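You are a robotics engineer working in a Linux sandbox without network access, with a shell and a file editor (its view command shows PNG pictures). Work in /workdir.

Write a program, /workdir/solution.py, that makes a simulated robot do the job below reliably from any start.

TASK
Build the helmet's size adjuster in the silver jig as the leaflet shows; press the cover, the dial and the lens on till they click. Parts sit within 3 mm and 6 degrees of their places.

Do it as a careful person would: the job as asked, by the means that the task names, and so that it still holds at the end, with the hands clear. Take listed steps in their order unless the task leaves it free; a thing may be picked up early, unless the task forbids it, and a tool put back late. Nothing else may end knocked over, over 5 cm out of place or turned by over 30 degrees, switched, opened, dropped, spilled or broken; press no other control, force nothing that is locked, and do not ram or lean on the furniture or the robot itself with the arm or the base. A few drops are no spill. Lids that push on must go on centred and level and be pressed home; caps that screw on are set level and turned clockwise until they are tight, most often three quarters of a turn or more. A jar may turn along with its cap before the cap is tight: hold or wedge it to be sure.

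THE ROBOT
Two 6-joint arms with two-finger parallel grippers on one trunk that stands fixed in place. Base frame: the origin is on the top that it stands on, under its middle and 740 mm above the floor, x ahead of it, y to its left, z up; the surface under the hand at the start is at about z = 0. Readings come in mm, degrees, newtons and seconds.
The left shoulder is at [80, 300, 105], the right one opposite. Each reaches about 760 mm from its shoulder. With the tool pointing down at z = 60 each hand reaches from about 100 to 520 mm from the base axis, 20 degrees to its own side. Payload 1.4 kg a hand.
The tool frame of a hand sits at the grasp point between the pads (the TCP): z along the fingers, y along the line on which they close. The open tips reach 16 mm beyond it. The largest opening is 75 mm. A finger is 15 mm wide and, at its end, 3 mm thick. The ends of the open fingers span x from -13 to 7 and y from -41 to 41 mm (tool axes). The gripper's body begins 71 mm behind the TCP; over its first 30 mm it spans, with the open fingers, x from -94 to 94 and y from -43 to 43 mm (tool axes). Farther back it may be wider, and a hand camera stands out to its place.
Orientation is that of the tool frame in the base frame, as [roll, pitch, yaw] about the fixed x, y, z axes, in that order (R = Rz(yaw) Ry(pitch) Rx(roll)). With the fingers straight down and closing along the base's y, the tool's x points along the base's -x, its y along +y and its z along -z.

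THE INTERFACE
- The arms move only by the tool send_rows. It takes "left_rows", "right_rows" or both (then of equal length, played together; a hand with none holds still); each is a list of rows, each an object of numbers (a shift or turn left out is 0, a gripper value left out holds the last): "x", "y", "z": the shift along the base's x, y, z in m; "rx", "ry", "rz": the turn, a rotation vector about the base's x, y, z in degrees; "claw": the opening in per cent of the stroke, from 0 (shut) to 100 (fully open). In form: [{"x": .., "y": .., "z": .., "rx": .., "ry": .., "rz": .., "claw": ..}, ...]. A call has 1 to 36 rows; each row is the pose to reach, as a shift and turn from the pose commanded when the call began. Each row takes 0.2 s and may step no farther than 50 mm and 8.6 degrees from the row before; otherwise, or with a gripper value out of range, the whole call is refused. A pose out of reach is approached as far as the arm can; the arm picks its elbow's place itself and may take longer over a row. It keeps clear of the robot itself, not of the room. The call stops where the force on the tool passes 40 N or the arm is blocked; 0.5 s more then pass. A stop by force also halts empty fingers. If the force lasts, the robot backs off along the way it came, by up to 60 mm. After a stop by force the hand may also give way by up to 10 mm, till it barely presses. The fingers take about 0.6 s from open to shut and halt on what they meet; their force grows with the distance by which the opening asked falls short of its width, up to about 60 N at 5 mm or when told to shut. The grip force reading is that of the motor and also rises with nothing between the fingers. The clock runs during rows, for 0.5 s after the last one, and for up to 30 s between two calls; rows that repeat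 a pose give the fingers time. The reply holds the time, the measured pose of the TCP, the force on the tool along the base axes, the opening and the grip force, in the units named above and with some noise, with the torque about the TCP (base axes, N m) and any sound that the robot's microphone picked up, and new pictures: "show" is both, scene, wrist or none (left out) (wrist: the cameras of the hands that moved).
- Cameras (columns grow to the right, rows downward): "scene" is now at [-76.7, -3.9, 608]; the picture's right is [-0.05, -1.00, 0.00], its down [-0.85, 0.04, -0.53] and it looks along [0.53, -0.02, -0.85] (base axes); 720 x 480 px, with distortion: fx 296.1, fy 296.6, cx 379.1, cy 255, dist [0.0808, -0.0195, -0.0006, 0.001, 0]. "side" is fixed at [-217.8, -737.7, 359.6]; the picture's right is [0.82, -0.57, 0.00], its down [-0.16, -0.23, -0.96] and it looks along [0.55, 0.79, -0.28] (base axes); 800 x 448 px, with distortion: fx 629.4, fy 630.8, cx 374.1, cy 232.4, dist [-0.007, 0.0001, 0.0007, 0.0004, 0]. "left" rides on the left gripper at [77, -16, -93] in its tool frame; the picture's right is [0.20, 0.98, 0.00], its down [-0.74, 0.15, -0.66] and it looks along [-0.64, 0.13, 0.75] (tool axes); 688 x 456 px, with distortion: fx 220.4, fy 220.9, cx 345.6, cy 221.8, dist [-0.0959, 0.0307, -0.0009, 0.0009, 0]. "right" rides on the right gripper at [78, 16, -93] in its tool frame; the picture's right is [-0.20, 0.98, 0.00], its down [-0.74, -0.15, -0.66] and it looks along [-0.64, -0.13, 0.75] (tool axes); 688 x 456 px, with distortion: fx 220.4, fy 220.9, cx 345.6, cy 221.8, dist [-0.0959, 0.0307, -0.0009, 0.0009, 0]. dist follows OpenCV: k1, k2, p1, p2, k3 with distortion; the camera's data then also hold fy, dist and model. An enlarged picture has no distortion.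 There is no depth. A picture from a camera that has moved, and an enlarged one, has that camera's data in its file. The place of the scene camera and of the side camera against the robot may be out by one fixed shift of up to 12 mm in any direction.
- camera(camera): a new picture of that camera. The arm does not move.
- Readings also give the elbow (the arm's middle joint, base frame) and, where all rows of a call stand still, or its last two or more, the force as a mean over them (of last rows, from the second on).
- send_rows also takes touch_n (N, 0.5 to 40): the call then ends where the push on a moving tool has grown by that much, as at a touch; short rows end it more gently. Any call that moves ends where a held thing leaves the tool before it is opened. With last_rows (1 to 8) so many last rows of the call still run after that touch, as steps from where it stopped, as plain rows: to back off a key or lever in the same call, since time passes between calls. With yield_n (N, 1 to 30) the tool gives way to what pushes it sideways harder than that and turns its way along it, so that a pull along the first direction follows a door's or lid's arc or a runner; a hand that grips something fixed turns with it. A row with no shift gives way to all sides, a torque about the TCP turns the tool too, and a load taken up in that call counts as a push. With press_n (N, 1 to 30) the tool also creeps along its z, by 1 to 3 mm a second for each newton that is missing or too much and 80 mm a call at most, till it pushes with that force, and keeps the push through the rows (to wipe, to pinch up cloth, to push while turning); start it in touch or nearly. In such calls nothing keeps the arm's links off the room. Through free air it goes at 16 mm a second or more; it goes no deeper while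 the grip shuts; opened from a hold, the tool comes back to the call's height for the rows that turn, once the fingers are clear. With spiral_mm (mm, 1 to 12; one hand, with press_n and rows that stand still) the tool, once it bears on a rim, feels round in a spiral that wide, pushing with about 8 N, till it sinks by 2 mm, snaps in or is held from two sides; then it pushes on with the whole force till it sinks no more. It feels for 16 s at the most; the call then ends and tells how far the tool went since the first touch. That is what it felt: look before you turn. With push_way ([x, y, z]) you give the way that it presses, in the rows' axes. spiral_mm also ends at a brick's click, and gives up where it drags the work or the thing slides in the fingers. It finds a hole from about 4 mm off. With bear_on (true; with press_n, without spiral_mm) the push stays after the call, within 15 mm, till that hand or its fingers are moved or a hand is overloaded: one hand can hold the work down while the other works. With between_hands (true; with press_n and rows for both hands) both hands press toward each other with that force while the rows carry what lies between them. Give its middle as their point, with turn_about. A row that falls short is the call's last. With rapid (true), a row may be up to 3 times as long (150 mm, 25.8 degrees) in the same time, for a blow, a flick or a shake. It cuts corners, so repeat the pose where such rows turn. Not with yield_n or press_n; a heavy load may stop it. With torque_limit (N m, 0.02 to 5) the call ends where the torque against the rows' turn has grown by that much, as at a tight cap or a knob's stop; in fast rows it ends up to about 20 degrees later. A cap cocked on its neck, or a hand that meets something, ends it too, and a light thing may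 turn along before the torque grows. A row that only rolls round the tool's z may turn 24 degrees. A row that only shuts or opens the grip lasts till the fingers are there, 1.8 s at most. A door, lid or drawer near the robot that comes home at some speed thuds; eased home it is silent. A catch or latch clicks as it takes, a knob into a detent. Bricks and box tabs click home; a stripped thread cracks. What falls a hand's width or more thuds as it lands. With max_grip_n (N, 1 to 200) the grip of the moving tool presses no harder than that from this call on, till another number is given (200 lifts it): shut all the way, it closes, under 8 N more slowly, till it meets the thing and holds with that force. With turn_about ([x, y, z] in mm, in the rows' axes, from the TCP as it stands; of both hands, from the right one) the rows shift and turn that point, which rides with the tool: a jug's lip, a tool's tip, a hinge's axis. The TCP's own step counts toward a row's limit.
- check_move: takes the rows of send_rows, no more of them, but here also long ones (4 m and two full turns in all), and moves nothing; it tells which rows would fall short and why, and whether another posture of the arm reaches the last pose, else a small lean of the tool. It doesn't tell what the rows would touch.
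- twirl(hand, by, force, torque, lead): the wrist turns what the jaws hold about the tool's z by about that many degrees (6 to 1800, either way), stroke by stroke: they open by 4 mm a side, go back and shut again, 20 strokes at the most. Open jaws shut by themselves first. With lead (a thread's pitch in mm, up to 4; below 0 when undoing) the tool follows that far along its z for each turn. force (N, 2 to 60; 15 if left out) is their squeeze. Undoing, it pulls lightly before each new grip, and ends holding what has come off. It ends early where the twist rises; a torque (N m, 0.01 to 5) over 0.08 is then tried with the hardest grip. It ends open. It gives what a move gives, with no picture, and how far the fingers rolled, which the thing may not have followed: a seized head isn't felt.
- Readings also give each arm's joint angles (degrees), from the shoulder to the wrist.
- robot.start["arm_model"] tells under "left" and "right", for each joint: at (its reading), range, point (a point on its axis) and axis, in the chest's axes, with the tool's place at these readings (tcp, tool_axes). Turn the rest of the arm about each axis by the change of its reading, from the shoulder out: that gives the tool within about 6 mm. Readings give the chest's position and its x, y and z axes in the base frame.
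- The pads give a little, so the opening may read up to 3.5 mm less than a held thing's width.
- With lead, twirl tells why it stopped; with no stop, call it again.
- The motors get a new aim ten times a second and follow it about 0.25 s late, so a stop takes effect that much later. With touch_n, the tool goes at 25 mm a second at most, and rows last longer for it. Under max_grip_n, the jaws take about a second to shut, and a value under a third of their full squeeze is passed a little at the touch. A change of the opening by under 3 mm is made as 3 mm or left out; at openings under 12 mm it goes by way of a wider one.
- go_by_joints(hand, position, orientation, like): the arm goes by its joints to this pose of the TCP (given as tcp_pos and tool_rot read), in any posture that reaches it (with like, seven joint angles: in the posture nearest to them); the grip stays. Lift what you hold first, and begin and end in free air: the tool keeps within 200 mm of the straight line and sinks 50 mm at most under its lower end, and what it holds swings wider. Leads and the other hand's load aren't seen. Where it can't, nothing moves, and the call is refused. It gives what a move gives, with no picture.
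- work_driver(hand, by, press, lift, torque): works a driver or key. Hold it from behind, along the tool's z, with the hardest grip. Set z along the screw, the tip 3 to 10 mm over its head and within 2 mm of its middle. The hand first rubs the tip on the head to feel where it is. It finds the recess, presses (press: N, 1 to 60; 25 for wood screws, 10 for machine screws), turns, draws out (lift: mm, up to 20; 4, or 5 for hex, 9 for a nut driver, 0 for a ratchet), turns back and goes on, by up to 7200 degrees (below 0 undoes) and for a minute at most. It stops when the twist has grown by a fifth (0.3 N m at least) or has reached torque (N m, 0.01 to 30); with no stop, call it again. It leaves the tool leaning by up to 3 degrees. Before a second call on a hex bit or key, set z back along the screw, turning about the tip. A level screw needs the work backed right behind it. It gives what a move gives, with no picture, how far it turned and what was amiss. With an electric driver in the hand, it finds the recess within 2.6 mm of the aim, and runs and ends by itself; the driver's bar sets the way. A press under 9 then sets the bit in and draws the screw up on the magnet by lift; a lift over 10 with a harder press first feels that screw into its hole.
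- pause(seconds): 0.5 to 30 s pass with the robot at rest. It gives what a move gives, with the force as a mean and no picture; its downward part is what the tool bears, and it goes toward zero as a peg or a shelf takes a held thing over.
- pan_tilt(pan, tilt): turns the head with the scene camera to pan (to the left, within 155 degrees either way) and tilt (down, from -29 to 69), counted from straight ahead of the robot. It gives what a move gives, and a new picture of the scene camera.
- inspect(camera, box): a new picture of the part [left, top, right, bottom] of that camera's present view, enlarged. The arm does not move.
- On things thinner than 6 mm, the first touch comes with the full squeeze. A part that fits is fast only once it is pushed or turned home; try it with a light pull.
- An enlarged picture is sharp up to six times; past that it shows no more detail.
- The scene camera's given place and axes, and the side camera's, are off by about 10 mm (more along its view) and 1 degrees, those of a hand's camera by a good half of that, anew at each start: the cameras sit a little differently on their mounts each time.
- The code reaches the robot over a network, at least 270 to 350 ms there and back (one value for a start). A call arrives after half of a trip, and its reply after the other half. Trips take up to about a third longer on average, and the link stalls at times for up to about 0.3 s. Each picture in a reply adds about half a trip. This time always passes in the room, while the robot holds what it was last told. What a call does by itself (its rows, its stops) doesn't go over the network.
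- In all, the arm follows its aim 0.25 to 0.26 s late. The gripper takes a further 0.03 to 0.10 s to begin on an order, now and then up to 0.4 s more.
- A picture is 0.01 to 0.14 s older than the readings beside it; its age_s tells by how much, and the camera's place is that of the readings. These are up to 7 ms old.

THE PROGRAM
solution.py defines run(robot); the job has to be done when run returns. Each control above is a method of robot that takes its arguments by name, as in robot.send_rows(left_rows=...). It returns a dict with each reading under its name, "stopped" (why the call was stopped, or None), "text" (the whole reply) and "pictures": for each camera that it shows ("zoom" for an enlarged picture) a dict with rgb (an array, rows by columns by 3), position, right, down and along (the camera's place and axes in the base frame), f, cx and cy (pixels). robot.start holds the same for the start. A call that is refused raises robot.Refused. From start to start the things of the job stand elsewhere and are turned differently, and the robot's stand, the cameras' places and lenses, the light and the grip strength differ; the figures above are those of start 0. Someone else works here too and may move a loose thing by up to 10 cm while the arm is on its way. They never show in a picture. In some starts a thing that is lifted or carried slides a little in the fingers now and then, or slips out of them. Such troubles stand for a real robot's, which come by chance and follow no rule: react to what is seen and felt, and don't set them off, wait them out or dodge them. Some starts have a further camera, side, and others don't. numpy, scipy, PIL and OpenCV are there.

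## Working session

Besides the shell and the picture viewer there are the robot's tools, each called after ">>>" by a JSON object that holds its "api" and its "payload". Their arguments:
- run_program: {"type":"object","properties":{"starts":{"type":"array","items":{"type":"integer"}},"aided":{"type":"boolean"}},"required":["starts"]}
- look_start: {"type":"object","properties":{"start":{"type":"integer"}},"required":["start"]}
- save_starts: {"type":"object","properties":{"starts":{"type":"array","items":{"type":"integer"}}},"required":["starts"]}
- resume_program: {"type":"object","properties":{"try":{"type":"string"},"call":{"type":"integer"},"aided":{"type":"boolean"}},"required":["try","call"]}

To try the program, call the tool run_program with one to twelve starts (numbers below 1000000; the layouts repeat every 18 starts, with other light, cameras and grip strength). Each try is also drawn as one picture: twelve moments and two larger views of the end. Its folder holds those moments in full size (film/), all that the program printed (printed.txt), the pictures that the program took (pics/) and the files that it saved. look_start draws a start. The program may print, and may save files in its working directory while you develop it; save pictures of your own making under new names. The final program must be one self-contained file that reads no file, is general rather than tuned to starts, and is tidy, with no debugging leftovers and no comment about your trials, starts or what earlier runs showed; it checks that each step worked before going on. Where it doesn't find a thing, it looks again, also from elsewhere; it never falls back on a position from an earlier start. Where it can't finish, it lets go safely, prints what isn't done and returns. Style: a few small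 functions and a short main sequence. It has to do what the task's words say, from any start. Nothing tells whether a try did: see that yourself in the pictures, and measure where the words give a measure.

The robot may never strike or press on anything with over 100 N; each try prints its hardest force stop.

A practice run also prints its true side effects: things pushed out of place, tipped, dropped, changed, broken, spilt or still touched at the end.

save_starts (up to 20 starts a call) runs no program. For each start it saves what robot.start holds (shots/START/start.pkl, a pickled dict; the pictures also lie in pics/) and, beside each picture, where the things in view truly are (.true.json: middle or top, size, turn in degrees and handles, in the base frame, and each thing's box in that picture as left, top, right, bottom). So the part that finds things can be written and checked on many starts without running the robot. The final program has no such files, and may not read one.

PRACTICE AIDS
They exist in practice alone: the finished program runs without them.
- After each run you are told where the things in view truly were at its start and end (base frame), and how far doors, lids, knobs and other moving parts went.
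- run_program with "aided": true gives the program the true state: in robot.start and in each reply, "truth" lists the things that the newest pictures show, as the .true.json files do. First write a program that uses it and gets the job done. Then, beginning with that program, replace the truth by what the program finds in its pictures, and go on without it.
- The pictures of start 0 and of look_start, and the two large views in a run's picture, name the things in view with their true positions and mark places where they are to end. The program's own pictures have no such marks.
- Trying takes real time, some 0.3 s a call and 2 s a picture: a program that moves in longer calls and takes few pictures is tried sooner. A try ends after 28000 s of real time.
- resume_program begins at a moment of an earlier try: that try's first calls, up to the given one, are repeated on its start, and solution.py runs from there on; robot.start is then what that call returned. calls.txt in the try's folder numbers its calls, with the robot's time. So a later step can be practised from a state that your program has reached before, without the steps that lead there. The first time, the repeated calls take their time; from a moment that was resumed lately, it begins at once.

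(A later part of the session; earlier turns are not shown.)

View /workdir/runs/030_start100/film.png

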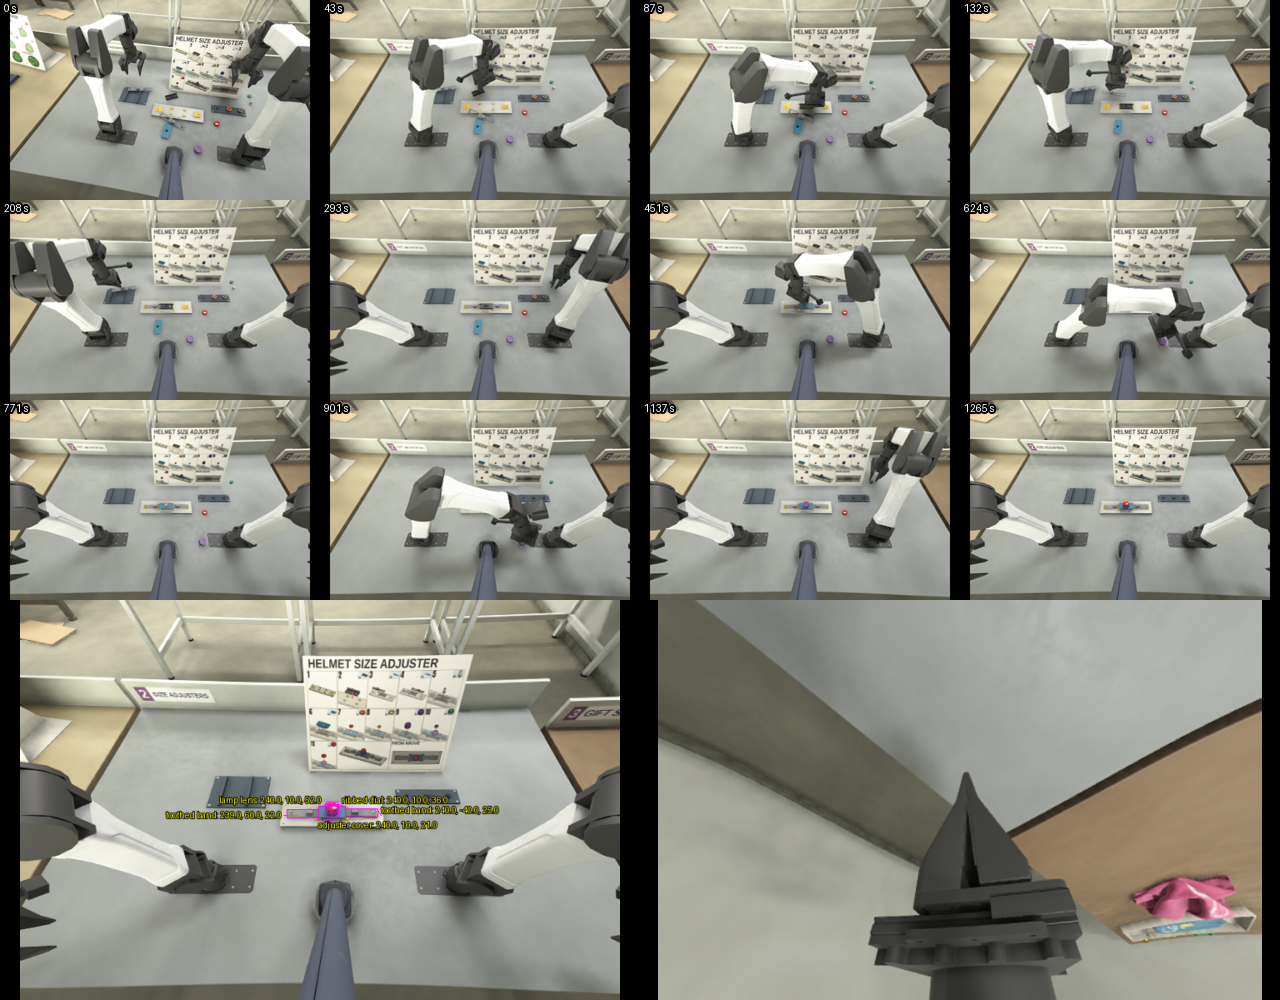

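```bash
cd /workdir && sed -n '/#103 dial/,/seating inf/p' runs/030_start100/log.txt | awk '/plan|go room|#1|TROUBLE/{print; c=0} /CHECK/{if(c++<1)print}' | cut -c1-290 | head -130; grep -B1 -A0 CHECK runs/030_start94/log.txt | cut -c1-290 | head -30;  grep -B1 CHECK runs/030_start99/log.txt | cut -c1-290
```

```text
  #103 dial rough 0.73 [ 0.4 -0.4  4.8 -1.8  0.2 -6.2] at [  49.4 -170.1    4.7] tilt 2
  CHECK 2 [-85.9 454.0  86.3  -1.8  -0.4 100.9] left hand would fall short: row 1, 2 (row 1: the arm would meet the robot's body; short by 29.0 mm and 2.0 degrees; no clear posture reaches the last pose from here)
  plan dial left cost 11 tilt 0 lean 2 x 0 room 13.2 [-85.8 458.6  88.5  -1.8  -0.4  94.6]
  CHECK 9 [-85.8 458.6 116.5  -1.8  -0.4  94.6] left hand would fall short: row 6, 7, 8, 9 (row 6: the arm would meet the robot's body; short by 17.0 mm and 0.0 degrees; no clear posture reaches the last pose from here)
  plan dial left cost 11 tilt 0 lean 2 x 0 room 9.1 [-86.1 447.4  88.1  -1.8  -0.4 109.9]
  CHECK 9 [-86.1 447.4 116.1  -1.8  -0.4 109.9] left hand would fall short: row 6, 7, 8, 9 (row 6: the arm would meet the robot's body; short by 17.0 mm and 0.0 degrees; no clear posture reaches the last pose from here)
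  plan dial left cost 15 tilt 0 lean 2 x 0 room 3.5 [-96.6 462.5  89.0  -1.8  -0.1 -89.5]
  CHECK 30 [-96.6 462.5 117.0  -1.8  -0.1 -89.5] left hand would fall short: row 26, 27, 28, 29, 30 (row 26: the arm would meet the robot's body; short by 6.0 mm and 7.0 degrees; no clear posture reaches the last pose from here)
  plan dial left cost 17 tilt 0 lean 2 x 0 room 13.3 [-85.8 470.1  88.8  -1.8  -0.4  79.7]
  CHECK 8 [-85.8 470.1 116.8  -1.8  -0.4  79.7] left hand would fall short: row 5, 6, 7, 8 (row 5: the arm would meet the robot's body; short by 17.0 mm and 0.0 degrees; no clear posture reaches the last pose from here)
  plan dial left cost 19 tilt 8 lean 9 x 0 room 9.3 [-83.0 439.8  80.6  -4.1  -8.2 107.0]
  CHECK 9 [-83.0 439.8 108.6  -4.1  -8.2 107.0] left hand would fall short: row 6, 7, 8, 9 (row 6: the arm would meet the robot's body; short by 16.0 mm and 0.0 degrees; no clear posture reaches the last pose from here)
  plan dial left cost 19 tilt 8 lean 9 x 0 room 13.3 [-82.7 457.5  81.1  -2.0  -8.5  91.5]
  CHECK 9 [-82.7 457.5 109.1  -2.0  -8.5  91.5] left hand would fall short: row 6, 7, 8, 9 (row 6: the arm would meet the robot's body; short by 17.0 mm and 0.0 degrees; no clear posture reaches the last pose from here)
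  plan dial left cost 20 tilt 8 lean 9 x 0 room 9.3 [-93.2 472.1  94.3  -5.5  -7.3 -62.7]
  CHECK 28 [-93.2 472.1 122.3  -5.5  -7.3 -62.7] left hand would fall short: row 25, 26, 27, 28 (row 25: the arm would meet the robot's body; short by 13.0 mm and 0.0 degrees; no clear posture reaches the last pose from here)
  plan dial left cost 21 tilt 8 lean 9 x 0 room 13.2 [-93.4 467.6  94.2  -3.5  -8.0 -77.7]
  CHECK 30 [-93.4 467.6 122.2  -3.5  -8.0 -77.7] left hand would fall short: row 27, 28, 29, 30 (row 27: the arm would meet the robot's body; short by 14.0 mm and 0.0 degrees; no clear posture reaches the last pose from here)
  plan dial left cost 22 tilt 8 lean 8 x 0 room 13.3 [-89.0 466.0  94.0  -2.8   7.6  82.7]
  CHECK 12 [-89.0 466.0 122.0  -2.8   7.6  82.7] left hand would fall short: row 9, 10, 11, 12 (row 9: the arm would meet the robot's body; short by 16.0 mm and 0.0 degrees; no clear posture reaches the last pose from here)
  plan dial left cost 23 tilt 8 lean 9 x 0 room 3.6 [-89.1 470.6  94.1  -4.8   7.1  67.8]
  CHECK 13 [-89.1 470.6 122.1  -4.8   7.1  67.8] left hand would fall short: row 10, 11, 12, 13 (row 10: the arm would meet the robot's body; short by 13.0 mm and 0.0 degrees; no clear posture reaches the last pose from here)
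  plan dial left cost 24 tilt 8 lean 8 x 0 room 13.3 [-93.4 462.9  94.0  -1.4  -8.2 -92.8]
  CHECK 30 [-93.4 462.9 122.0  -1.4  -8.2 -92.8] left hand would fall short: row 26, 27, 28, 29, 30 (row 26: the arm would meet the robot's body; short by 7.0 mm and 8.0 degrees; no clear posture reaches the last pose from here)
  plan dial left cost 26 tilt 16 lean 17 x 0 room 9.5 [-90.3 460.7  95.3  -8.5 -14.9 -65.0]
  CHECK 29 [-90.3 460.7 123.3  -8.5 -14.9 -65.0] left hand would fall short: row 26, 27, 28, 29 (row 26: the arm would meet the robot's body; short by 13.0 mm and 0.0 degrees; no clear posture reaches the last pose from here)
  plan dial left cost 27 tilt 16 lean 16 x 0 room 3.8 [-92.1 461.4  95.4  -7.1  14.9  70.3]
  CHECK 13 [-92.1 461.4 123.4  -7.1  14.9  70.3] left hand would fall short: row 10, 11, 12, 13 (row 10: the arm would meet the robot's body; short by 12.0 mm and 0.0 degrees; no clear posture reaches the last pose from here)
  plan dial left cost 28 tilt 16 lean 17 x 0 room 9.5 [-80.1 433.8  69.6  -5.7 -16.1 104.5]
  CHECK 10 [-80.1 433.8  97.6  -5.7 -16.1 104.5] left hand would fall short: row 7, 8, 9, 10 (row 7: the arm would meet the robot's body; short by 16.0 mm and 0.0 degrees; no clear posture reaches the last pose from here)
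  plan dial left cost 28 tilt 16 lean 17 x 0 room 13.3 [-79.7 457.8  70.3  -1.3 -16.6  88.5]
  CHECK 10 [-79.7 457.8  98.3  -1.3 -16.6  88.5] left hand would fall short: row 7, 8, 9, 10 (row 7: the arm would meet the robot's body; short by 18.0 mm and 0.0 degrees; no clear posture reaches the last pose from here)
  plan dial left cost 29 tilt 16 lean 17 x 0 room 13.2 [-90.2 462.7  95.4  -4.4 -16.1 -80.6]
  CHECK 31 [-90.2 462.7 123.4  -4.4 -16.1 -80.6] left hand would fall short: row 28, 29, 30, 31 (row 28: the arm would meet the robot's body; short by 17.0 mm and 0.0 degrees; no clear posture reaches the last pose from here)
  plan dial left cost 31 tilt 16 lean 16 x 0 room 13.3 [-92.2 463.4  95.5  -2.9  15.7  85.9]
  CHECK 12 [-92.2 463.4 123.5  -2.9  15.7  85.9] left hand would fall short: row 9, 10, 11, 12 (row 9: the arm would meet the robot's body; short by 15.0 mm and 0.0 degrees; no clear posture reaches the last pose from here)
  plan dial right cost 31 tilt 8 lean 9 x 0 room 3.6 [114.7 176.7  81.3   7.3  -4.5  43.9]
     go room 30 [-1.3  0.6 -1.1  0.4 -0.1  0.2] F [0.6, 0.9, 0.2] open 46.8
  CHECK 22 [114.7 176.7 109.3   7.3  -4.5  43.9] right hand would fall short: row 21, 22 (row 21: the arm would meet the robot's body; short by 10.0 mm and 0.0 degrees; no clear posture reaches the last pose from here)
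  plan dial right cost 32 tilt 16 lean 17 x 0 room 9.5 [ 66.5 188.2  69.6  13.6  10.3 -41.7]
  CHECK 26 [ 66.5 188.2  97.6  13.6  10.3 -41.7] right hand would fall short: row 23, 24, 25, 26 (row 23: the arm would meet the robot's body; short by 11.0 mm and 0.0 degrees; no clear posture reaches the last pose from here)
  plan dial right cost 32 tilt 16 lean 16 x 0 room 3.8 [119.7 194.1  70.6  13.9  -8.9  38.3]
  CHECK 22 [119.7 194.1  98.6  13.9  -8.9  38.3] right hand would fall short: row 21, 22 (row 21: the arm would meet the robot's body; short by 9.0 mm and 0.0 degrees; no clear posture reaches the last pose from here)
  plan dial left cost 32 tilt 8 lean 8 x 0 room 13.3 [-89.0 461.3  93.8  -0.7   7.6  97.9]
  CHECK 22 [-89.0 461.3 121.8  -0.7   7.6  97.9] left hand would fall short: row 21, 22 (row 21: the arm would meet the robot's body; short by 14.0 mm and 0.0 degrees; no clear posture reaches the last pose from here)
  plan dial right cost 32 tilt 8 lean 9 x 0 room 9.3 [ 71.9 172.0  80.6   7.2   5.7 -47.8]
  CHECK 26 [ 71.9 172.0 108.6   7.2   5.7 -47.8] right hand would fall short: row 23, 24, 25, 26 (row 23: the arm would meet the robot's body; short by 9.0 mm and 0.0 degrees; no clear posture reaches the last pose from here)
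  plan dial left cost 39 tilt 0 lean 2 x 0 room 3.4 [-96.4 473.9  89.3  -1.8  -0.1 -74.7]
  CHECK 23 [-96.4 473.9 117.3  -1.8  -0.1 -74.7] left hand would fall short: row 22, 23 (row 22: the arm would meet the robot's body; short by 15.0 mm and 0.0 degrees; no clear posture reaches the last pose from here)
  plan dial right cost 47 tilt 16 lean 16 x 0 room 13.4 [125.0 177.3  71.4  11.9 -10.7  48.0]
  CHECK 23 [125.0 177.3  99.4  11.9 -10.7  48.0] right hand would fall short: row 22, 23 (row 22: the arm would meet the robot's body; short by 14.0 mm and 0.0 degrees; no clear posture reaches the last pose from here)
  plan dial left cost 49 tilt 0 lean 2 x 0 room -1.7 [ -96.5  451.1   88.6   -1.8   -0.1 -104.7]
  CHECK 24 [ -96.5  451.1  116.6   -1.8   -0.1 -104.7] left hand would fall short: row 23, 24 (row 23: the arm would meet the robot's body; short by 14.0 mm and 0.0 degrees; no clear posture reaches the last pose from here)
  plan dial left cost 53 tilt 8 lean 8 x 0 room 3.3 [ -93.3  458.2   93.9    0.7   -7.8 -108.0]
  CHECK 25 [ -93.3  458.2  121.9    0.7   -7.8 -108.0] left hand would fall short: row 24, 25 (row 24: the arm would meet the robot's body; short by 15.0 mm and 0.0 degrees; no clear posture reaches the last pose from here)
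  plan dial right cost 59 tilt 16 lean 17 x 0 room 13.3 [ 61.3 170.4  70.3  11.6  12.0 -51.5]
  CHECK 25 [ 61.3 170.4  98.3  11.6  12.0 -51.5] right hand would fall short: row 22, 23, 24, 25 (row 22: the arm would meet the robot's body; short by 10.0 mm and 0.0 degrees; no clear posture reaches the last pose from here; it does with the tool turned by [-28.0, -4.0, 10.0] degrees abo
  plan dial left cost 66 tilt 24 lean 24 x 0 room 4.8 [-95.2 453.6  93.1  -8.8  22.9  72.7]
  CHECK 24 [-95.2 453.6 121.1  -8.8  22.9  72.7] left hand would fall short: row 24 (row 24: the arm would meet the robot's body; short by 15.0 mm and 0.0 degrees; no clear posture reaches the last pose from here)
  plan dial left cost 66 tilt 24 lean 25 x 0 room 9.7 [-87.3 450.8  92.7 -10.9 -22.7 -67.0]
  CHECK 25 [-87.3 450.8 120.7 -10.9 -22.7 -67.0] left hand would fall short: row 24, 25 (row 24: the arm would meet the robot's body; short by 11.0 mm and 0.0 degrees; no clear posture reaches the last pose from here)
  plan dial right cost 66 tilt 24 lean 24 x 0 room 4.8 [123.5 211.2  56.8  21.2 -12.5  33.4]
  CHECK 21 [123.5 211.2  84.8  21.2 -12.5  33.4] right hand would fall short: row 18, 19, 20, 21 (row 18: the arm would meet the robot's body; short by 22.0 mm and 13.0 degrees; no clear posture reaches the last pose from here)
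  plan dial left cost 66 tilt 24 lean 25 x 0 room 9.7 [-77.3 429.5  55.5  -6.6 -24.2 102.2]
  CHECK 24 [-77.3 429.5  83.5  -6.6 -24.2 102.2] left hand would fall short: row 23, 24 (row 23: the arm would meet the robot's body; short by 13.0 mm and 0.0 degrees; no clear posture reaches the last pose from here)
  plan dial left cost 66 tilt 24 lean 25 x 0 room 13.3 [-77.0 459.3  56.4   0.2 -24.6  85.5]
  CHECK 22 [-77.0 459.3  84.4   0.2 -24.6  85.5] left hand would fall short: row 21, 22 (row 21: the arm would meet the robot's body; short by 14.0 mm and 0.0 degrees; no clear posture reaches the last pose from here)
  plan dial right cost 67 tilt 24 lean 25 x 0 room 9.7 [ 62.4 204.4  55.5  20.9  14.1 -36.2]
  CHECK 25 [ 62.4 204.4  83.5  20.9  14.1 -36.2] right hand would fall short: row 22, 23, 24, 25 (row 22: the arm would meet the robot's body; short by 10.0 mm and 0.0 degrees; no clear posture reaches the last pose from here)
  plan dial left cost 68 tilt 24 lean 25 x 0 room 13.2 [-87.0 459.4  92.9  -4.4 -24.3 -83.6]
  CHECK 24 [-87.0 459.4 120.9  -4.4 -24.3 -83.6] left hand would fall short: row 23, 24 (row 23: the arm would meet the robot's body; short by 11.0 mm and 0.0 degrees; no clear posture reaches the last pose from here)
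  plan dial right cost 70 tilt 24 lean 24 x 0 room 13.4 [130.0 192.1  57.7  18.9 -15.0  41.7]
  CHECK 23 [130.0 192.1  85.7  18.9 -15.0  41.7] right hand would fall short: row 19, 20, 21, 22, 23 (row 19: the arm would meet the robot's body; short by 21.0 mm and 14.0 degrees; no clear posture reaches the last pose from here)
  plan dial left cost 73 tilt 24 lean 24 x 0 room 3.9 [-95.4 462.4  93.3  -2.2  23.9  89.1]
  CHECK 23 [-95.4 462.4 121.3  -2.2  23.9  89.1] left hand would fall short: row 22, 23 (row 22: the arm would meet the robot's body; short by 10.0 mm and 0.0 degrees; no clear posture reaches the last pose from here)
  plan dial right cost 75 tilt 32 lean 32 x 0 room 8.6 [126.4 227.0  40.0  28.9 -15.4  28.9]
  CHECK 22 [126.4 227.0  68.0  28.9 -15.4  28.9] right hand would fall short: row 17, 18, 19, 20, 21, 22 (row 17: the arm would meet the robot's body; short by 16.0 mm and 10.0 degrees; no clear posture reaches the last pose from here)
  plan dial right cost 75 tilt 32 lean 33 x 0 room 6.8 [ 66.6 237.8  37.7  30.6  13.9 -24.3]
  CHECK 27 [ 66.6 237.8  65.7  30.6  13.9 -24.3] right hand would fall short: row 26, 27 (row 26: the arm would meet the robot's body; short by 31.0 mm and 0.0 degrees; no clear posture reaches the last pose from here; it does with the tool turned by [-20.0, -15.0, 17.0] degrees about the 
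  plan dial left cost 75 tilt 32 lean 34 x 0 room 8.2 [-86.5 417.1  85.8 -27.5 -20.1 -34.9]
  CHECK 24 [-86.5 417.1 113.8 -27.5 -20.1 -34.9] left hand would fall short: row 24 (row 24: the arm would meet the robot's body; short by 3.0 mm and 0.0 degrees; no clear posture reaches the last pose from here; it does with the tool turned by [7.0, -27.0, 11.0] degrees about the base axe
  plan dial left cost 76 tilt 32 lean 33 x 0 room 6.8 [-85.1 428.6  86.0 -21.1 -26.5 -51.4]
  CHECK 24 [-85.1 428.6 114.0 -21.1 -26.5 -51.4] left hand would fall short: row 24 (row 24: the arm would meet the robot's body; short by 10.0 mm and 0.0 degrees; no clear posture reaches the last pose from here)
TROUBLE the dial is out of reach
  #104 search leaflet 5.6 (400,-123,0 t1); jig 5.2 (241,10,0 t0); rail tray 4.5 (321,290,-1 t1); peg tray 5.0 (305,-269,0 t0); dial 5.7 (49,-170,-0 t0); lamp board 7.8 (425,-399,-0 t0); lens 5.4 (210,-205,-1 t0)
  plan dial left cost 12 tilt 0 lean 0 x 0 room 7.8 [-86.1 459.4  84.1   0.0  -0.0 101.1]
  CHECK 22 [-86.1 459.4 112.1   0.0  -0.0 101.1] left hand would fall short: row 21, 22 (row 21: the arm would meet the robot's body; short by 17.0 mm and 0.0 degrees; no clear posture reaches the last pose from here)
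  plan dial left cost 13 tilt 0 lean 0 x 0 room 4.8 [-96.7 461.4  84.2   0.0  -0.0 -98.3]
  CHECK 25 [-96.7 461.4 112.2   0.0  -0.0 -98.3] left hand would fall short: row 24, 25 (row 24: the arm would meet the robot's body; short by 16.0 mm and 0.0 degrees; no clear posture reaches the last pose from here)
  plan dial left cost 19 tilt 8 lean 8 x 0 room 7.9 [-83.0 455.3  77.0  -1.1  -7.9  98.1]
  CHECK 22 [-83.0 455.3 105.0  -1.1  -7.9  98.1] left hand would fall short: row 21, 22 (row 21: the arm would meet the robot's body; short by 15.0 mm and 0.0 degrees; no clear posture reaches the last pose from here)
  plan dial left cost 28 tilt 16 lean 16 x 0 room 7.9 [-80.0 452.6  66.5  -1.4 -16.0  95.2]
  CHECK 23 [-80.0 452.6  94.5  -1.4 -16.0  95.2] left hand would fall short: row 22, 23 (row 22: the arm would meet the robot's body; short by 18.0 mm and 0.0 degrees; no clear posture reaches the last pose from here)
  plan dial left cost 29 tilt 16 lean 16 x 0 room 7.8 [-90.4 467.7  90.7  -4.3 -15.4 -74.0]
  CHECK 24 [-90.4 467.7 118.7  -4.3 -15.4 -74.0] left hand would fall short: row 23, 24 (row 23: the arm would meet the robot's body; short by 13.0 mm and 0.0 degrees; no clear posture reaches the last pose from here)
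  plan dial left cost 30 tilt 16 lean 16 x 0 room 6.7 [-92.3 468.0  90.7  -3.6  15.6  76.8]
  CHECK 23 [-92.3 468.0 118.7  -3.6  15.6  76.8] left hand would fall short: row 22, 23 (row 22: the arm would meet the robot's body; short by 12.0 mm and 0.0 degrees; no clear posture reaches the last pose from here)
  plan dial right cost 33 tilt 16 lean 16 x 0 room 6.7 [123.1 184.1  66.5  12.0 -10.6  40.8]
  CHECK 23 [123.1 184.1  94.5  12.0 -10.6  40.8] right hand would fall short: row 22, 23 (row 22: the arm would meet the robot's body; short by 18.0 mm and 0.0 degrees; no clear posture reaches the last pose from here)
  plan dial left cost 35 tilt 8 lean 8 x 0 room 7.8 [-93.4 475.3  89.3  -2.5  -7.6 -71.4]
  CHECK 23 [-93.4 475.3 117.3  -2.5  -7.6 -71.4] left hand would fall short: row 22, 23 (row 22: the arm would meet the robot's body; short by 17.0 mm and 0.0 degrees; no clear posture reaches the last pose from here)
  plan dial left cost 35 tilt 8 lean 8 x 0 room 2.1 [-93.2 479.6  89.3  -4.4  -6.7 -56.5]
  CHECK 23 [-93.2 479.6 117.3  -4.4  -6.7 -56.5] left hand would fall short: row 22, 23 (row 22: the arm would meet the robot's body; short by 12.0 mm and 0.0 degrees; no clear posture reaches the last pose from here)
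  plan dial left cost 39 tilt 8 lean 8 x 0 room 6.7 [-89.2 474.5  89.3  -2.2   7.7  74.1]
  CHECK 22 [-89.2 474.5 117.3  -2.2   7.7  74.1] left hand would fall short: row 21, 22 (row 21: the arm would meet the robot's body; short by 13.0 mm and 0.0 degrees; no clear posture reaches the last pose from here)
  plan dial left cost 40 tilt 16 lean 16 x 0 room 1.9 [-90.5 465.8  90.7  -8.3 -13.8 -58.5]
  CHECK 24 [-90.5 465.8 118.7  -8.3 -13.8 -58.5] left hand would fall short: row 23, 24 (row 23: the arm would meet the robot's body; short by 12.0 mm and 0.0 degrees; no clear posture reaches the last pose from here)
  plan dial right cost 44 tilt 8 lean 8 x 0 room 2.1 [ 73.5 171.8  77.0   5.8   5.5 -43.3]
  CHECK 26 [ 73.5 171.8 105.0   5.8   5.5 -43.3] right hand would fall short: row 23, 24, 25, 26 (row 23: the arm would meet the robot's body; short by 15.0 mm and 0.0 degrees; no clear posture reaches the last pose from here)
  plan dial right cost 45 tilt 16 lean 16 x 0 room 1.9 [ 68.6 189.6  66.5  12.6   9.9 -37.5]
  CHECK 27 [ 68.6 189.6  94.5  12.6   9.9 -37.5] right hand would fall short: row 24, 25, 26, 27 (row 24: the arm would meet the robot's body; short by 16.0 mm and 0.0 degrees; no clear posture reaches the last pose from here)
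  plan dial left cost 48 tilt 16 lean 16 x 0 room 1.9 [-80.7 429.0  66.5  -5.8 -15.0 111.5]
  CHECK 24 [-80.7 429.0  94.5  -5.8 -15.0 111.5] left hand would fall short: row 23, 24 (row 23: the arm would meet the robot's body; short by 19.0 mm and 0.0 degrees; no clear posture reaches the last pose from here)
  plan dial right cost 49 tilt 16 lean 16 x 0 room 7.9 [ 63.1 173.0  66.5  10.8  11.9 -46.9]
  CHECK 26 [ 63.1 173.0  94.5  10.8  11.9 -46.9] right hand would fall short: row 23, 24, 25, 26 (row 23: the arm would meet the robot's body; short by 16.0 mm and 0.0 degrees; no clear posture reaches the last pose from here)
  plan dial left cost 53 tilt 8 lean 8 x 0 room 2.1 [-83.6 438.0  77.0  -3.2  -7.3 113.8]
  CHECK 23 [-83.6 438.0 105.0  -3.2  -7.3 113.8] left hand would fall short: row 22, 23 (row 22: the arm would meet the robot's body; short by 19.0 mm and 0.0 degrees; no clear posture reaches the last pose from here)
  plan dial left cost 66 tilt 24 lean 24 x 0 room 7.8 [-87.3 461.4  88.5  -5.4 -23.4 -76.6]
  CHECK 24 [-87.3 461.4 116.5  -5.4 -23.4 -76.6] left hand would fall short: row 23, 24 (row 23: the arm would meet the robot's body; short by 12.0 mm and 0.0 degrees; no clear posture reaches the last pose from here)
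  plan dial left cost 66 tilt 24 lean 24 x 0 room 8.0 [-77.3 451.2  52.7  -1.0 -24.0  92.5]
  CHECK 23 [-77.3 451.2  80.7  -1.0 -24.0  92.5] left hand would fall short: row 22, 23 (row 22: the arm would meet the robot's body; short by 18.0 mm and 0.0 degrees; no clear posture reaches the last pose from here)
  plan dial right cost 68 tilt 24 lean 24 x 0 room 6.3 [127.2 200.8  52.8  19.4 -14.4  35.3]
  CHECK 23 [127.2 200.8  80.8  19.4 -14.4  35.3] right hand would fall short: row 18, 19, 20, 21, 22, 23 (row 18: the arm would meet the robot's body; short by 6.0 mm and 3.0 degrees; no clear posture reaches the last pose from here)
  plan dial right cost 71 tilt 24 lean 24 x 0 room 8.0 [ 58.1 188.3  52.7  18.0  16.2 -40.5]
  CHECK 26 [ 58.1 188.3  80.7  18.0  16.2 -40.5] right hand would fall short: row 23, 24, 25, 26 (row 23: the arm would meet the robot's body; short by 17.0 mm and 0.0 degrees; no clear posture reaches the last pose from here)
  plan dial left cost 75 tilt 32 lean 32 x 0 room 6.9 [-87.4 418.8  82.7 -27.8 -16.6 -28.4]
     go room 30 [ 2.0 -4.1  3.5  0.3 -0.5  0.3] F [-0.1, -0.6, 1.6] open 46.8
  #105 dial rough 0.78 [-1.2 -1.6  5.4 -1.4  0.2  6.0] at [  47.7 -171.3    5.3] tilt 1
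  CHECK 2 [-87.6 416.8  85.0 -29.2 -16.7 -28.2] left hand would fall short: row 2 (row 2: the arm would meet the robot's body; short by 12.0 mm and 0.0 degrees; no clear posture reaches the last pose from here; it does with the tool turned by [-14.0, -3.0, 6.0] degrees about the base axes)
  plan dial left cost 75 tilt 8 lean 9 x 0 room -3.8 [-93.2 478.0  94.9  -6.5  -6.3 -50.5]
  error left [ 0.5  2.3 -2.4  0.9  0.1 -3.1]
  CHECK 23 [-113.4  207.6  101.9    6.8    4.3  -34.4] left hand would fall short: row 15, 16, 17, 18, 19, 20, 21, 22, 23 (row 15: the arm would meet the robot's body; short by 8.0 mm and 5.0 degrees; no clear posture reaches the last pose from here; it does with the tool turned by [8.0, -
  CHECK 25 [-113.4  207.6  101.9    6.8    4.3  -34.4] left hand would fall short: row 17, 18, 19, 20, 21, 22, 23, 24, 25 (row 17: the arm would meet the robot's body; short by 14.0 mm and 9.0 degrees; no clear posture reaches the last pose from here; it does with the tool turned by [8.0, 
  CHECK 20 [-113.4  207.6  101.9    6.8    4.3  -34.4] left hand would fall short: row 14, 15, 16, 17, 18, 19, 20 (row 14: the arm would meet the robot's body; short by 14.0 mm and 8.0 degrees; no clear posture reaches the last pose from here; it does with the tool turned by [8.0, -12.0, 0
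  CHECK 21 [-113.4  207.6  101.9    6.8    4.3  -34.4] left hand would fall short: row 14, 15, 16, 17, 18, 19, 20, 21 (row 14: the arm would meet the robot's body; short by 11.0 mm and 7.0 degrees; no clear posture reaches the last pose from here; it does with the tool turned by [8.0, -12.
  CHECK 20 [-113.4  207.6  101.9    6.8    4.3  -34.4] left hand would fall short: row 9, 10, 11, 12, 13, 14, 15, 16, 17, 18, 19, 20 (row 9: the arm would meet the robot's body; short by 5.0 mm and 2.0 degrees; no clear posture reaches the last pose from here; it does with the tool turned 
  CHECK 18 [-113.4  207.6  101.9    6.8    4.3  -34.4] left hand would fall short: row 8, 9, 10, 11, 12, 13, 14, 15, 16, 17, 18 (row 8: the arm would meet the robot's body; short by 12.0 mm and 4.0 degrees; no clear posture reaches the last pose from here; it does with the tool turned by [
  CHECK 15 [-113.4  207.6  101.9    6.8    4.3  -34.4] left hand would fall short: row 7, 8, 9, 10, 11, 12, 13, 14, 15 (row 7: the arm would meet the robot's body; short by 19.0 mm and 6.0 degrees; no clear posture reaches the last pose from here; it does with the tool turned by [8.0, -12.
  CHECK 16 [-113.4  207.6  101.9    6.8    4.3  -34.4] left hand would fall short: row 7, 8, 9, 10, 11, 12, 13, 14, 15, 16 (row 7: the arm would meet the robot's body; short by 17.0 mm and 6.0 degrees; no clear posture reaches the last pose from here; it does with the tool turned by [8.0, 
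--
  error right [ 1.9 -1.8  0.4 -2.7 -1.1  0.1]
  CHECK 10 [ 91.1 455.7 114.3  -4.4  -6.7 -58.9] right hand would fall short: row 9, 10 (row 9: the arm would meet the robot's body; short by 31.0 mm and 0.0 degrees; no clear posture reaches the last pose from here; it does with the tool turned by [4.0, 14.0, 1.0] degrees about the base a
  CHECK 11 [ 91.1 455.7 114.3  -4.4  -6.7 -58.9] right hand would fall short: row 10, 11 (row 10: the arm would meet the robot's body; short by 31.0 mm and 0.0 degrees; no clear posture reaches the last pose from here; it does with the tool turned by [4.0, 14.0, 1.0] degrees about the base
  CHECK 13 [ 91.1 455.7 114.3  -4.4  -6.7 -58.9] right hand would fall short: row 12, 13 (row 12: the arm would meet the robot's body; short by 31.0 mm and 0.0 degrees; no clear posture reaches the last pose from here; it does with the tool turned by [4.0, 14.0, 1.0] degrees about the base
  CHECK 15 [ 91.1 455.7 114.3  -4.4  -6.7 -58.9] right hand would fall short: row 14 (row 14: the arm would meet the robot's body; short by 31.0 mm and 0.0 degrees; no clear posture reaches the last pose from here; it does with the tool turned by [4.0, 14.0, 1.0] degrees about the base axe
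  CHECK 24 [ 91.1 455.7 114.3  -4.4  -6.7 -58.9] right hand would fall short: row 15, 16, 17, 18, 19, 20, 21, 22, 23, 24 (row 15: the arm would meet the robot's body; short by 17.0 mm and 0.0 degrees; no clear posture reaches the last pose from here; it does with the tool turned by [4.0, 1
  CHECK 20 [ 91.1 455.7 114.3  -4.4  -6.7 -58.9] right hand would fall short: row 11, 12, 13, 14, 15, 16, 17, 18, 19, 20 (row 11: the arm would meet the robot's body; short by 22.0 mm and 0.0 degrees; no clear posture reaches the last pose from here; it does with the tool turned by [4.0, 1
  CHECK 15 [ 91.1 455.7 114.3  -4.4  -6.7 -58.9] right hand would fall short: row 8, 9, 10, 11, 12, 13, 14, 15 (row 8: the arm would meet the robot's body; short by 26.0 mm and 5.0 degrees; no clear posture reaches the last pose from here; it does with the tool turned by [4.0, 14.0, 1.0] d
  CHECK 19 [ 91.1 455.7 114.3  -4.4  -6.7 -58.9] right hand would fall short: row 11, 12, 13, 14, 15, 16, 17, 18, 19 (row 11: the arm would meet the robot's body; short by 38.0 mm and 0.0 degrees; no clear posture reaches the last pose from here; it does with the tool turned by [4.0, 14.0,
  CHECK 16 [ 91.1 455.7 114.3  -4.4  -6.7 -58.9] right hand would fall short: row 8, 9, 10, 11, 12, 13, 14, 15, 16 (row 8: the arm would meet the robot's body; short by 23.0 mm and 4.0 degrees; no clear posture reaches the last pose from here; it does with the tool turned by [4.0, 14.0, 1.
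  CHECK 20 [ 91.1 455.7 114.3  -4.4  -6.7 -58.9] right hand would fall short: row 11, 12, 13, 14, 15, 16, 17, 18, 19, 20 (row 11: the arm would meet the robot's body; short by 20.0 mm and 0.0 degrees; no clear posture reaches the last pose from here; it does with the tool turned by [4.0, 1
  CHECK 22 [ 91.1 455.7 114.3  -4.4  -6.7 -58.9] right hand would fall short: row 12, 13, 14, 15, 16, 17, 18, 19, 20, 21, 22 (row 12: the arm would meet the robot's body; short by 12.0 mm and 0.0 degrees; no clear posture reaches the last pose from here; it does with the tool turned by [4.
  CHECK 18 [ 91.1 455.7 114.3  -4.4  -6.7 -58.9] right hand would fall short: row 9, 10, 11, 12, 13, 14, 15, 16, 17, 18 (row 9: the arm would meet the robot's body; short by 18.0 mm and 4.0 degrees; no clear posture reaches the last pose from here; it does with the tool turned by [4.0, 14.
--
  spot [340.0 120.0   0.0] 80 0
  CHECK 20 [ -8.7 305.3  59.5   0.1 -32.3  88.8] left hand would fall short: row 3 (row 3: joint 4 at its end (1 is at the shoulder); short by 7.0 mm and 0.0 degrees; another posture of the arm reaches the last pose)
  error left [-1.4 -5.9  2.2 -3.3 -0.8 -0.2]
  CHECK 30 [-70.0 168.6 109.0  -0.1   0.1 -49.4] left hand would fall short: row 29 (row 29: the arm would meet the robot's body; short by 19.0 mm and 0.0 degrees; another posture of the arm reaches the last pose)
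  CHECK 32 [-70.0 168.6 109.0  -0.1   0.1 -49.4] left hand would fall short: row 31 (row 31: the arm would meet the robot's body; short by 19.0 mm and 0.0 degrees; another posture of the arm reaches the last pose)
```

```bash
cd /workdir && cat src/a_geom.py src/b_vision.py
```

```text
import contextlib
import functools
import itertools
import math
import operator
from dataclasses import dataclass, field, replace

import cv2
import numpy as np
from scipy.spatial import ConvexHull
from scipy.spatial.transform import Rotation

FIRST, SECOND, COST = operator.itemgetter(0), operator.itemgetter(1), operator.attrgetter("cost")
LYING = 95  # the tilt of the pinion when it lies on its side


# ---------------------------------------------------------------- poses (4 x 4, mm and degrees)

def rot(axis, degrees):
    axis = np.eye(3)["xyz".index(axis)] if isinstance(axis, str) else np.asarray(axis, float)
    return cv2.Rodrigues(axis * math.radians(degrees))[0]


def rotvec(R):
    return Rotation.from_matrix(R).as_rotvec(degrees=True)


def pose(R=None, p=(0, 0, 0)):
    T = np.eye(4)
    if R is not None:
        T[:3, :3] = R
    T[:3, 3] = p
    return T


def inv(T):
    return pose(T[:3, :3].T, -T[:3, :3].T @ T[:3, 3])


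def apply(T, points):
    return np.asarray(points, float) @ T[:3, :3].T + T[:3, 3]


def moved(T, step):
    """T shifted by step[:3] and turned about its own origin by step[3:], both along the outer axes."""
    step = np.r_[step, 0, 0, 0][:6]
    return pose(rot(step[3:], 1) @ T[:3, :3], T[:3, 3] + step[:3])


def gap(A, B):
    """The step that moves A to B."""
    return np.r_[B[:3, 3] - A[:3, 3], rotvec(B[:3, :3] @ A[:3, :3].T)]


def norm(v):
    return float(np.linalg.norm(v))


def unit(v):
    return v / np.maximum(np.linalg.norm(v, axis=-1, keepdims=True), 1e-9)


def yaw_of(T):
    return math.degrees(math.atan2(T[1, 0], T[0, 0]))


def tilt_of(T):
    return math.degrees(math.acos(np.clip(T[2, 2], -1, 1)))


def upright(p, yaw=0.0):
    return pose(rot("z", yaw), p)


def toppled(T):
    return tilt_of(T) > 70


def lying(T):
    """A toppled pose, tipped about the part's middle to the slope at which it lies on its gear and its top rim."""
    R = rot(unit(np.cross((0, 0, 1), T[:3, 2])), LYING - tilt_of(T)) @ T[:3, :3]
    return pose(R, apply(T, (0, 0, 12)) - 12 * R[:, 2])


def at_rest(T):
    """How a part comes to lie on the bench that is let go at T."""
    return lying(raised(T, 7.5 - T[2, 3])) if toppled(T) else upright((*T[:2, 3], 0), yaw_of(T))


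def raised(T, height):
    return moved(T, (0, 0, height))


def backed(T, distance):
    """A tool pose drawn back along its fingers."""
    return moved(T, -distance * T[:3, 2])


def spaced(limit, step):
    """Values from -limit to limit, at most step apart."""
    return np.linspace(-limit, limit, 2 * math.ceil(limit / step) + 1)


def around(points, margin):
    """The points, each moved by margin both ways along each axis."""
    return (np.reshape(points, (-1, 1, 3)) + margin * np.r_[np.eye(3), -np.eye(3)]).reshape(-1, 3)


# ---------------------------------------------------------------- shapes and their fit to pictures

MAP_BORDER = 100
LEVEL = (np.eye(3),)


class Shape:
    """The sharp edges of a thing, and the convex solids that it is made of."""

    def __init__(self, spacing=1.0):
        self.spacing = spacing
        self.points, self.tangents = np.zeros((0, 3)), np.zeros((0, 3))
        self.limbs, self.solids = [], []

    def add(self, points, tangents):
        self.points = np.vstack([self.points, points])
        self.tangents = np.vstack([self.tangents, np.broadcast_to(tangents, points.shape)])

    def line(self, *corners):
        for a, b in zip(np.array(corners[:-1], float), np.array(corners[1:], float)):
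            n = max(1, int(norm(b - a) / self.spacing + 0.37))
            self.add(a + np.outer((np.arange(n) + 1) / (n + 1), b - a), unit(b - a))

    def loop(self, corners):
        self.line(*corners, corners[0])

    def circle(self, r, z, x=0.0, y=0.0):
        a = np.linspace(0, 2 * np.pi, 8 * int(r / self.spacing + 1.37), endpoint=False)
        self.add(np.c_[x + r * np.cos(a), y + r * np.sin(a), z + 0 * a], np.c_[-np.sin(a), np.cos(a), 0 * a])

    def teeth(self, count, root, tip, levels):
        a, r = np.linspace(0, 2 * np.pi, 2 * count, endpoint=False), np.tile([root, tip], count)
        for z in levels:
            self.loop(list(np.c_[r * np.cos(a), r * np.sin(a), z + 0 * a]))

    def solid(self, corners):
        corners = np.array(corners, float)
        faces = np.unique(ConvexHull(corners).equations.round(5), axis=0)
        self.solids.append((faces[:, :3], -faces[:, 3], corners))

    def stack(self, *loops, edges=True):
        """A convex solid through level outlines, given from the bottom up."""
        self.solid(np.vstack(loops))
        if edges:
            for corners in loops:
                self.loop(corners)
            for column in zip(*loops):
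                self.line(*column)

    def drum(self, r, bottom, top, x=0.0, y=0.0, limb=True):
        """An upright cylinder; its outline depends on the viewpoint."""
        a = np.linspace(0, 2 * np.pi, 20, endpoint=False)
        self.solid(np.vstack([np.c_[x + r * np.cos(a), y + r * np.sin(a), z + 0 * a] for z in (bottom, top)]))
        if limb:
            self.limbs.append((x, y, r, bottom, top))

    def beam(self, a, b, r):
        ball = r * unit(np.array(list(itertools.product((-1.0, 0, 1), repeat=3))))
        self.solid(np.r_[a + ball, b + ball])

    def pin(self, r, bottom, top, x=0.0, chamfer=1.25):
        self.drum(r, bottom, top - chamfer, x)
        self.circle(r, top - chamfer, x)
        self.circle(r - chamfer, top, x)

    def bored_top(self, r, bore, z, chamfer):
        """The edges of a ring-shaped top face with both rims chamfered."""
        for radius, level in (r, z - chamfer), (r - chamfer, z), (bore + chamfer, z), (bore, z - chamfer):
            self.circle(radius, level)

    def outline(self, eye):
        """Points and tangents of all edges, for an eye given in the shape's own frame."""
        points, tangents = [self.points], [self.tangents]
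        for x, y, r, bottom, top in self.limbs:
            spread = math.acos(min(1.0, r / math.hypot(eye[0] - x, eye[1] - y)))
            z = np.linspace(bottom, top, int((top - bottom) / self.spacing + 2.37))[1:-1]
            for a in math.atan2(eye[1] - y, eye[0] - x) + np.array([-spread, spread]):
                points.append(np.c_[x + r * math.cos(a) + 0 * z, y + r * math.sin(a) + 0 * z, z])
                tangents.append(np.tile([0.0, 0.0, 1.0], (len(z), 1)))
        return np.vstack(points), np.vstack(tangents)

    def hides(self, points, eye, grow):
        hidden = np.zeros(len(points), bool)
        for normals, offsets, _ in self.solids:
            along = (eye - points) @ normals.T
            t = (offsets + grow - points @ normals.T) / np.where(np.abs(along) < 1e-9, 1e-9, along)
            enter = np.where(along < -1e-9, t, 0).max(axis=1)
            hidden |= np.maximum(enter, 0) < np.where(along > -1e-9, t, 1).min(axis=1)
        return hidden

    def distance(self, points):
        """About how far points lie outside the shape (below 0 inside)."""
        return np.min([(points @ normals.T - offsets).max(axis=-1) for normals, offsets, _ in self.solids], axis=0)

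    def corners(self):
        return np.vstack([corners for _, _, corners in self.solids])


def rect(x0, x1, y0, y1, z, inset=0.0):
    (x0, x1), (y0, y1) = sorted((x0, x1)), sorted((y0, y1))
    return [(x0 + inset, y0 + inset, z), (x1 - inset, y0 + inset, z),
            (x1 - inset, y1 - inset, z), (x0 + inset, y1 - inset, z)]


class View:
    """An undistorted picture, its camera's pose, and the (shape, pose, margin) of what may hide things in it."""

    def __init__(self, picture, T, screens=()):
        self.rgb, self.T, self.screens = picture["rgb"], T, list(screens)
        self.f, self.centre = picture["f"], np.array([picture["cx"], picture["cy"]])
        mix = np.array([[1 / 3, 1, 0.5], [1 / 3, -1, 0.5], [1 / 3, 0, -1]], np.float32)
        self.image = cv2.GaussianBlur(13 * np.float32(self.rgb) ** 0.6 @ mix, (0, 0), 0.8)
        self.size = np.array(self.rgb.shape[1::-1])
        self.grain = float(np.median(np.linalg.norm(self.image[::4, 2::4] - self.image[::4, :-2:4], axis=2))) / 2

    def project(self, points):
        c = apply(inv(self.T), points)
        return c[:, :2] / np.maximum(c[:, 2:], 1.0) * self.f + self.centre, c

    def rays(self, pixels):
        flat = (np.atleast_2d(pixels) - self.centre) / self.f
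        return unit(np.c_[flat, np.ones(len(flat))] @ self.T[:3, :3].T)

    def on_level(self, pixels, z):
        rays = self.rays(pixels)
        return self.T[:3, 3] + rays * np.abs((z - self.T[2, 3]) / (rays[:, 2:] + 1e-9))

    def contains(self, pixels, border=3):
        return ((pixels >= border) & (pixels < self.size - border)).all(axis=1)

    def visible(self, shape, T, most=10000):
        """The edge points and tangents of a shape that show in the picture, in the shape's frame."""
        eye = self.T[:3, 3]
        points, tangents = shape.outline(apply(inv(T), eye))
        keep = np.flatnonzero(self.contains(self.project(apply(T, points))[0]))
        keep = keep[::len(keep) // most + 1]
        for other, place, grow in [(shape, T, -0.08)] + self.screens:
            to_other = inv(place)
            keep = keep[~other.hides(apply(to_other @ T, points[keep]), apply(to_other, eye), grow)]
        return points[keep], tangents[keep]

    def edge_frames(self, points, tangents):
        """Pixels and unit normals of edge points, and the pixels that each moves across its edge per mm."""
        pixels, c = self.project(points)
        along = unit(self.project(points + 0.1 * tangents)[0] - pixels)
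        normals = np.c_[-along[:, 1], along[:, 0]]
        slope = np.c_[normals, -(normals * c[:, :2]).sum(axis=1) / c[:, 2]] * self.f / c[:, 2:]
        return pixels, normals, slope @ self.T[:3, :3].T

    def edges_across(self, pixels, normals, reach):
        """Offsets and strengths (0 to 1) of the picture's edges along each normal."""
        steps = np.arange(-reach - 2, reach + 3, dtype=np.float32)
        along = np.c_[normals[:, 1], -normals[:, 0]]
        profile = 0
        for side in (-1.5, 0, 1.5):
            at = ((pixels + side * along)[:, None] + steps[:, None] * normals[:, None]).astype(np.float32)
            profile = profile + cv2.remap(self.image, at[..., 0], at[..., 1], cv2.INTER_LINEAR,
                                          borderMode=cv2.BORDER_REPLICATE) / 3
        slope = np.linalg.norm(profile[:, 2:] - profile[:, :-2], axis=2) / 2
        before, g, after = slope[:, :-2], slope[:, 1:-1], slope[:, 2:]
        offsets = steps[2:-2] + np.clip(0.5 * (before - after) / np.minimum(before + after - 2 * g, -1e-6), -0.5, 0.5)
        strength = g ** 2 / (g ** 2 + (0.6 + 2 * self.grain) ** 2)
        rival = cv2.dilate(g, np.ones((1, 11), np.uint8))
        return offsets, strength * np.sqrt(g / (rival + 1e-6)) * ((g >= before) & (g > after))

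    def match(self, points, tangents, spread):
        """For each edge point: how far the picture's edge lies from it, how sure that is, and its slope."""
        pixels, normals, slope = self.edge_frames(points, tangents)
        offsets, strength = self.edges_across(pixels, normals, int(2.5 * spread + 2))
        likely = strength * np.exp(-0.5 * (offsets / spread) ** 2)
        total = likely.sum(axis=1)
        return (likely * offsets).sum(axis=1) / (total + 1e-9), total / (total + 0.3), slope, likely.max(axis=1)

    def slide(self, shape, T, reach, rise=0.0):
        """T shifted across the view, by up to about reach mm and rise mm in height, to where most of its edges show;
        and the evidence for it."""
        points, tangents = self.visible(shape, T, 500)
        if len(points) < 10:
            return T, 0.0
        pixels, normals, _ = self.edge_frames(apply(T, points), tangents @ T[:3, :3].T)
        middle = apply(T, points.mean(axis=0))
        pixel, c = self.project(middle[None])
        r = min(int(reach * self.f / c[0, 2] / 2) + 1, MAP_BORDER)
        kinds = np.round(np.arctan2(normals[:, 1], normals[:, 0]) / np.pi * len(self.maps)).astype(int) % len(self.maps)
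        distinct = np.unique((pixels // 4) @ (1e2, 1e6) + kinds, return_index=True)[1]
        sums = np.zeros((2, 2 * r + 1, 2 * r + 1), np.float32)
        lengthwise = np.abs(tangents[distinct, 0]) > 0.7
        for group, k, (u, v) in zip(lengthwise, kinds[distinct], (pixels[distinct] / 2).astype(int) + MAP_BORDER - r):
            sums[int(group)] += self.maps[k, v:v + 2 * r + 1, u:u + 2 * r + 1]
        sums -= 0.08 * np.bincount(lengthwise, minlength=2)[:, None, None]
        votes = 2 * np.sqrt(sums.clip(0.1).prod(axis=0))
        v, u = np.unravel_index(votes.argmax(), votes.shape)
        step = 2 * np.array([u - r, v - r])
        level = middle[2] + np.clip(self.T[2, :2] @ step * c[0, 2] / self.f, -rise, rise)
        shift = self.on_level(pixel + step, level)[0] - middle
        return moved(T, shift), votes.max() * c[0, 2] / self.f

    def maps(self):
        maps = edge_maps(cv2.resize(self.image, None, fx=0.5, fy=0.5, interpolation=cv2.INTER_AREA), 1 + 2 * self.grain)
        return np.pad(maps, ((0, 0), (MAP_BORDER, MAP_BORDER), (MAP_BORDER, MAP_BORDER)))


def edge_maps(image, faint, kinds=12):
    """For each direction, how clearly an edge with that normal passes near each pixel (about 0 to 1)."""
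    gx, gy = cv2.Sobel(image, -1, 1, 0, scale=1 / 8), cv2.Sobel(image, -1, 0, 1, scale=1 / 8)
    xx, yy, xy = (gx * gx).sum(axis=2), (gy * gy).sum(axis=2), (gx * gy).sum(axis=2)
    power, angle = xx + yy, 0.5 * np.arctan2(2 * xy, xx - yy)
    strength = power / (power + faint ** 2 + 0.7 * cv2.blur(power, (7, 7)))
    maps = [cv2.dilate(strength * np.cos(angle - k * np.pi / kinds) ** 12, np.ones((2, 2), np.uint8))
            for k in range(kinds)]
    return np.array([m - 0.6 * cv2.blur(m, (15, 15)) for m in (cv2.GaussianBlur(m, (0, 0), 0.7) for m in maps)])


def fit(shape, views, T, doubt, spreads=(6, 4, 3, 2, 1.5, 1, 1), prior=None):
    """Fit a pose to the edges in the views. doubt: how far (mm, degrees) it may be from the prior, along and about
    its own axes. Returns the pose and the share of the visible edges that the pictures confirm."""
    prior = T if prior is None else prior
    axes = np.kron(np.eye(2), prior[:3, :3])
    stiffness = axes @ np.diag(1 / np.square(doubt, dtype=float)) @ axes.T
    share = 0.0
    for k, spread in enumerate(spreads):
        if k % 3 == 0:
            seen = [(view,) + view.visible(shape, T) for view in views]
            seen = [item for item in seen if len(item[1]) > 5]
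            if not seen:
                return T, 0.0
        for _ in range(3):
            H, b, support = stiffness.copy(), stiffness @ gap(T, prior), []
            for view, points, tangents in seen:
                arms = points @ T[:3, :3].T
                offsets, weights, slope, best = view.match(arms + T[:3, 3], tangents @ T[:3, :3].T, spread)
                J = np.c_[slope, np.radians(np.cross(arms, slope))]
                weights = weights * min(1.0, 200 / len(points)) / spread ** 2
                H += J.T @ (J * weights[:, None])
                b += J.T @ (weights * offsets)
                support.append(best)
            T = moved(T, np.linalg.solve(H, b))
            share = float(np.concatenate(support).mean())
    return T, share


def locate(shape, view, T, reach, doubt, turn=0.0, leans=LEVEL):
    """Like fit, but for a thing that may lie up to reach mm and turn degrees away from T, and lean in other ways."""
    sight, middle = T[:3, 3] - view.T[:3, 3], shape.points.mean(axis=0)
    turns = [lean @ rot("z", a) for lean in leans for a in spaced(turn, min(3, 200 / np.abs(shape.points).max()))]
    starts = [view.slide(shape, moved(T @ pose(R, middle - R @ middle), unit(sight) * depth), reach, 3 * doubt[2])
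              for depth in spaced(3 * doubt[2], norm(sight) / 120 + 3) for R in turns]
    starts.sort(key=SECOND, reverse=True)
    return max((fit(shape, [view], view.slide(shape, S, 2)[0], doubt) for S, _ in starts[:4]), key=SECOND)
```

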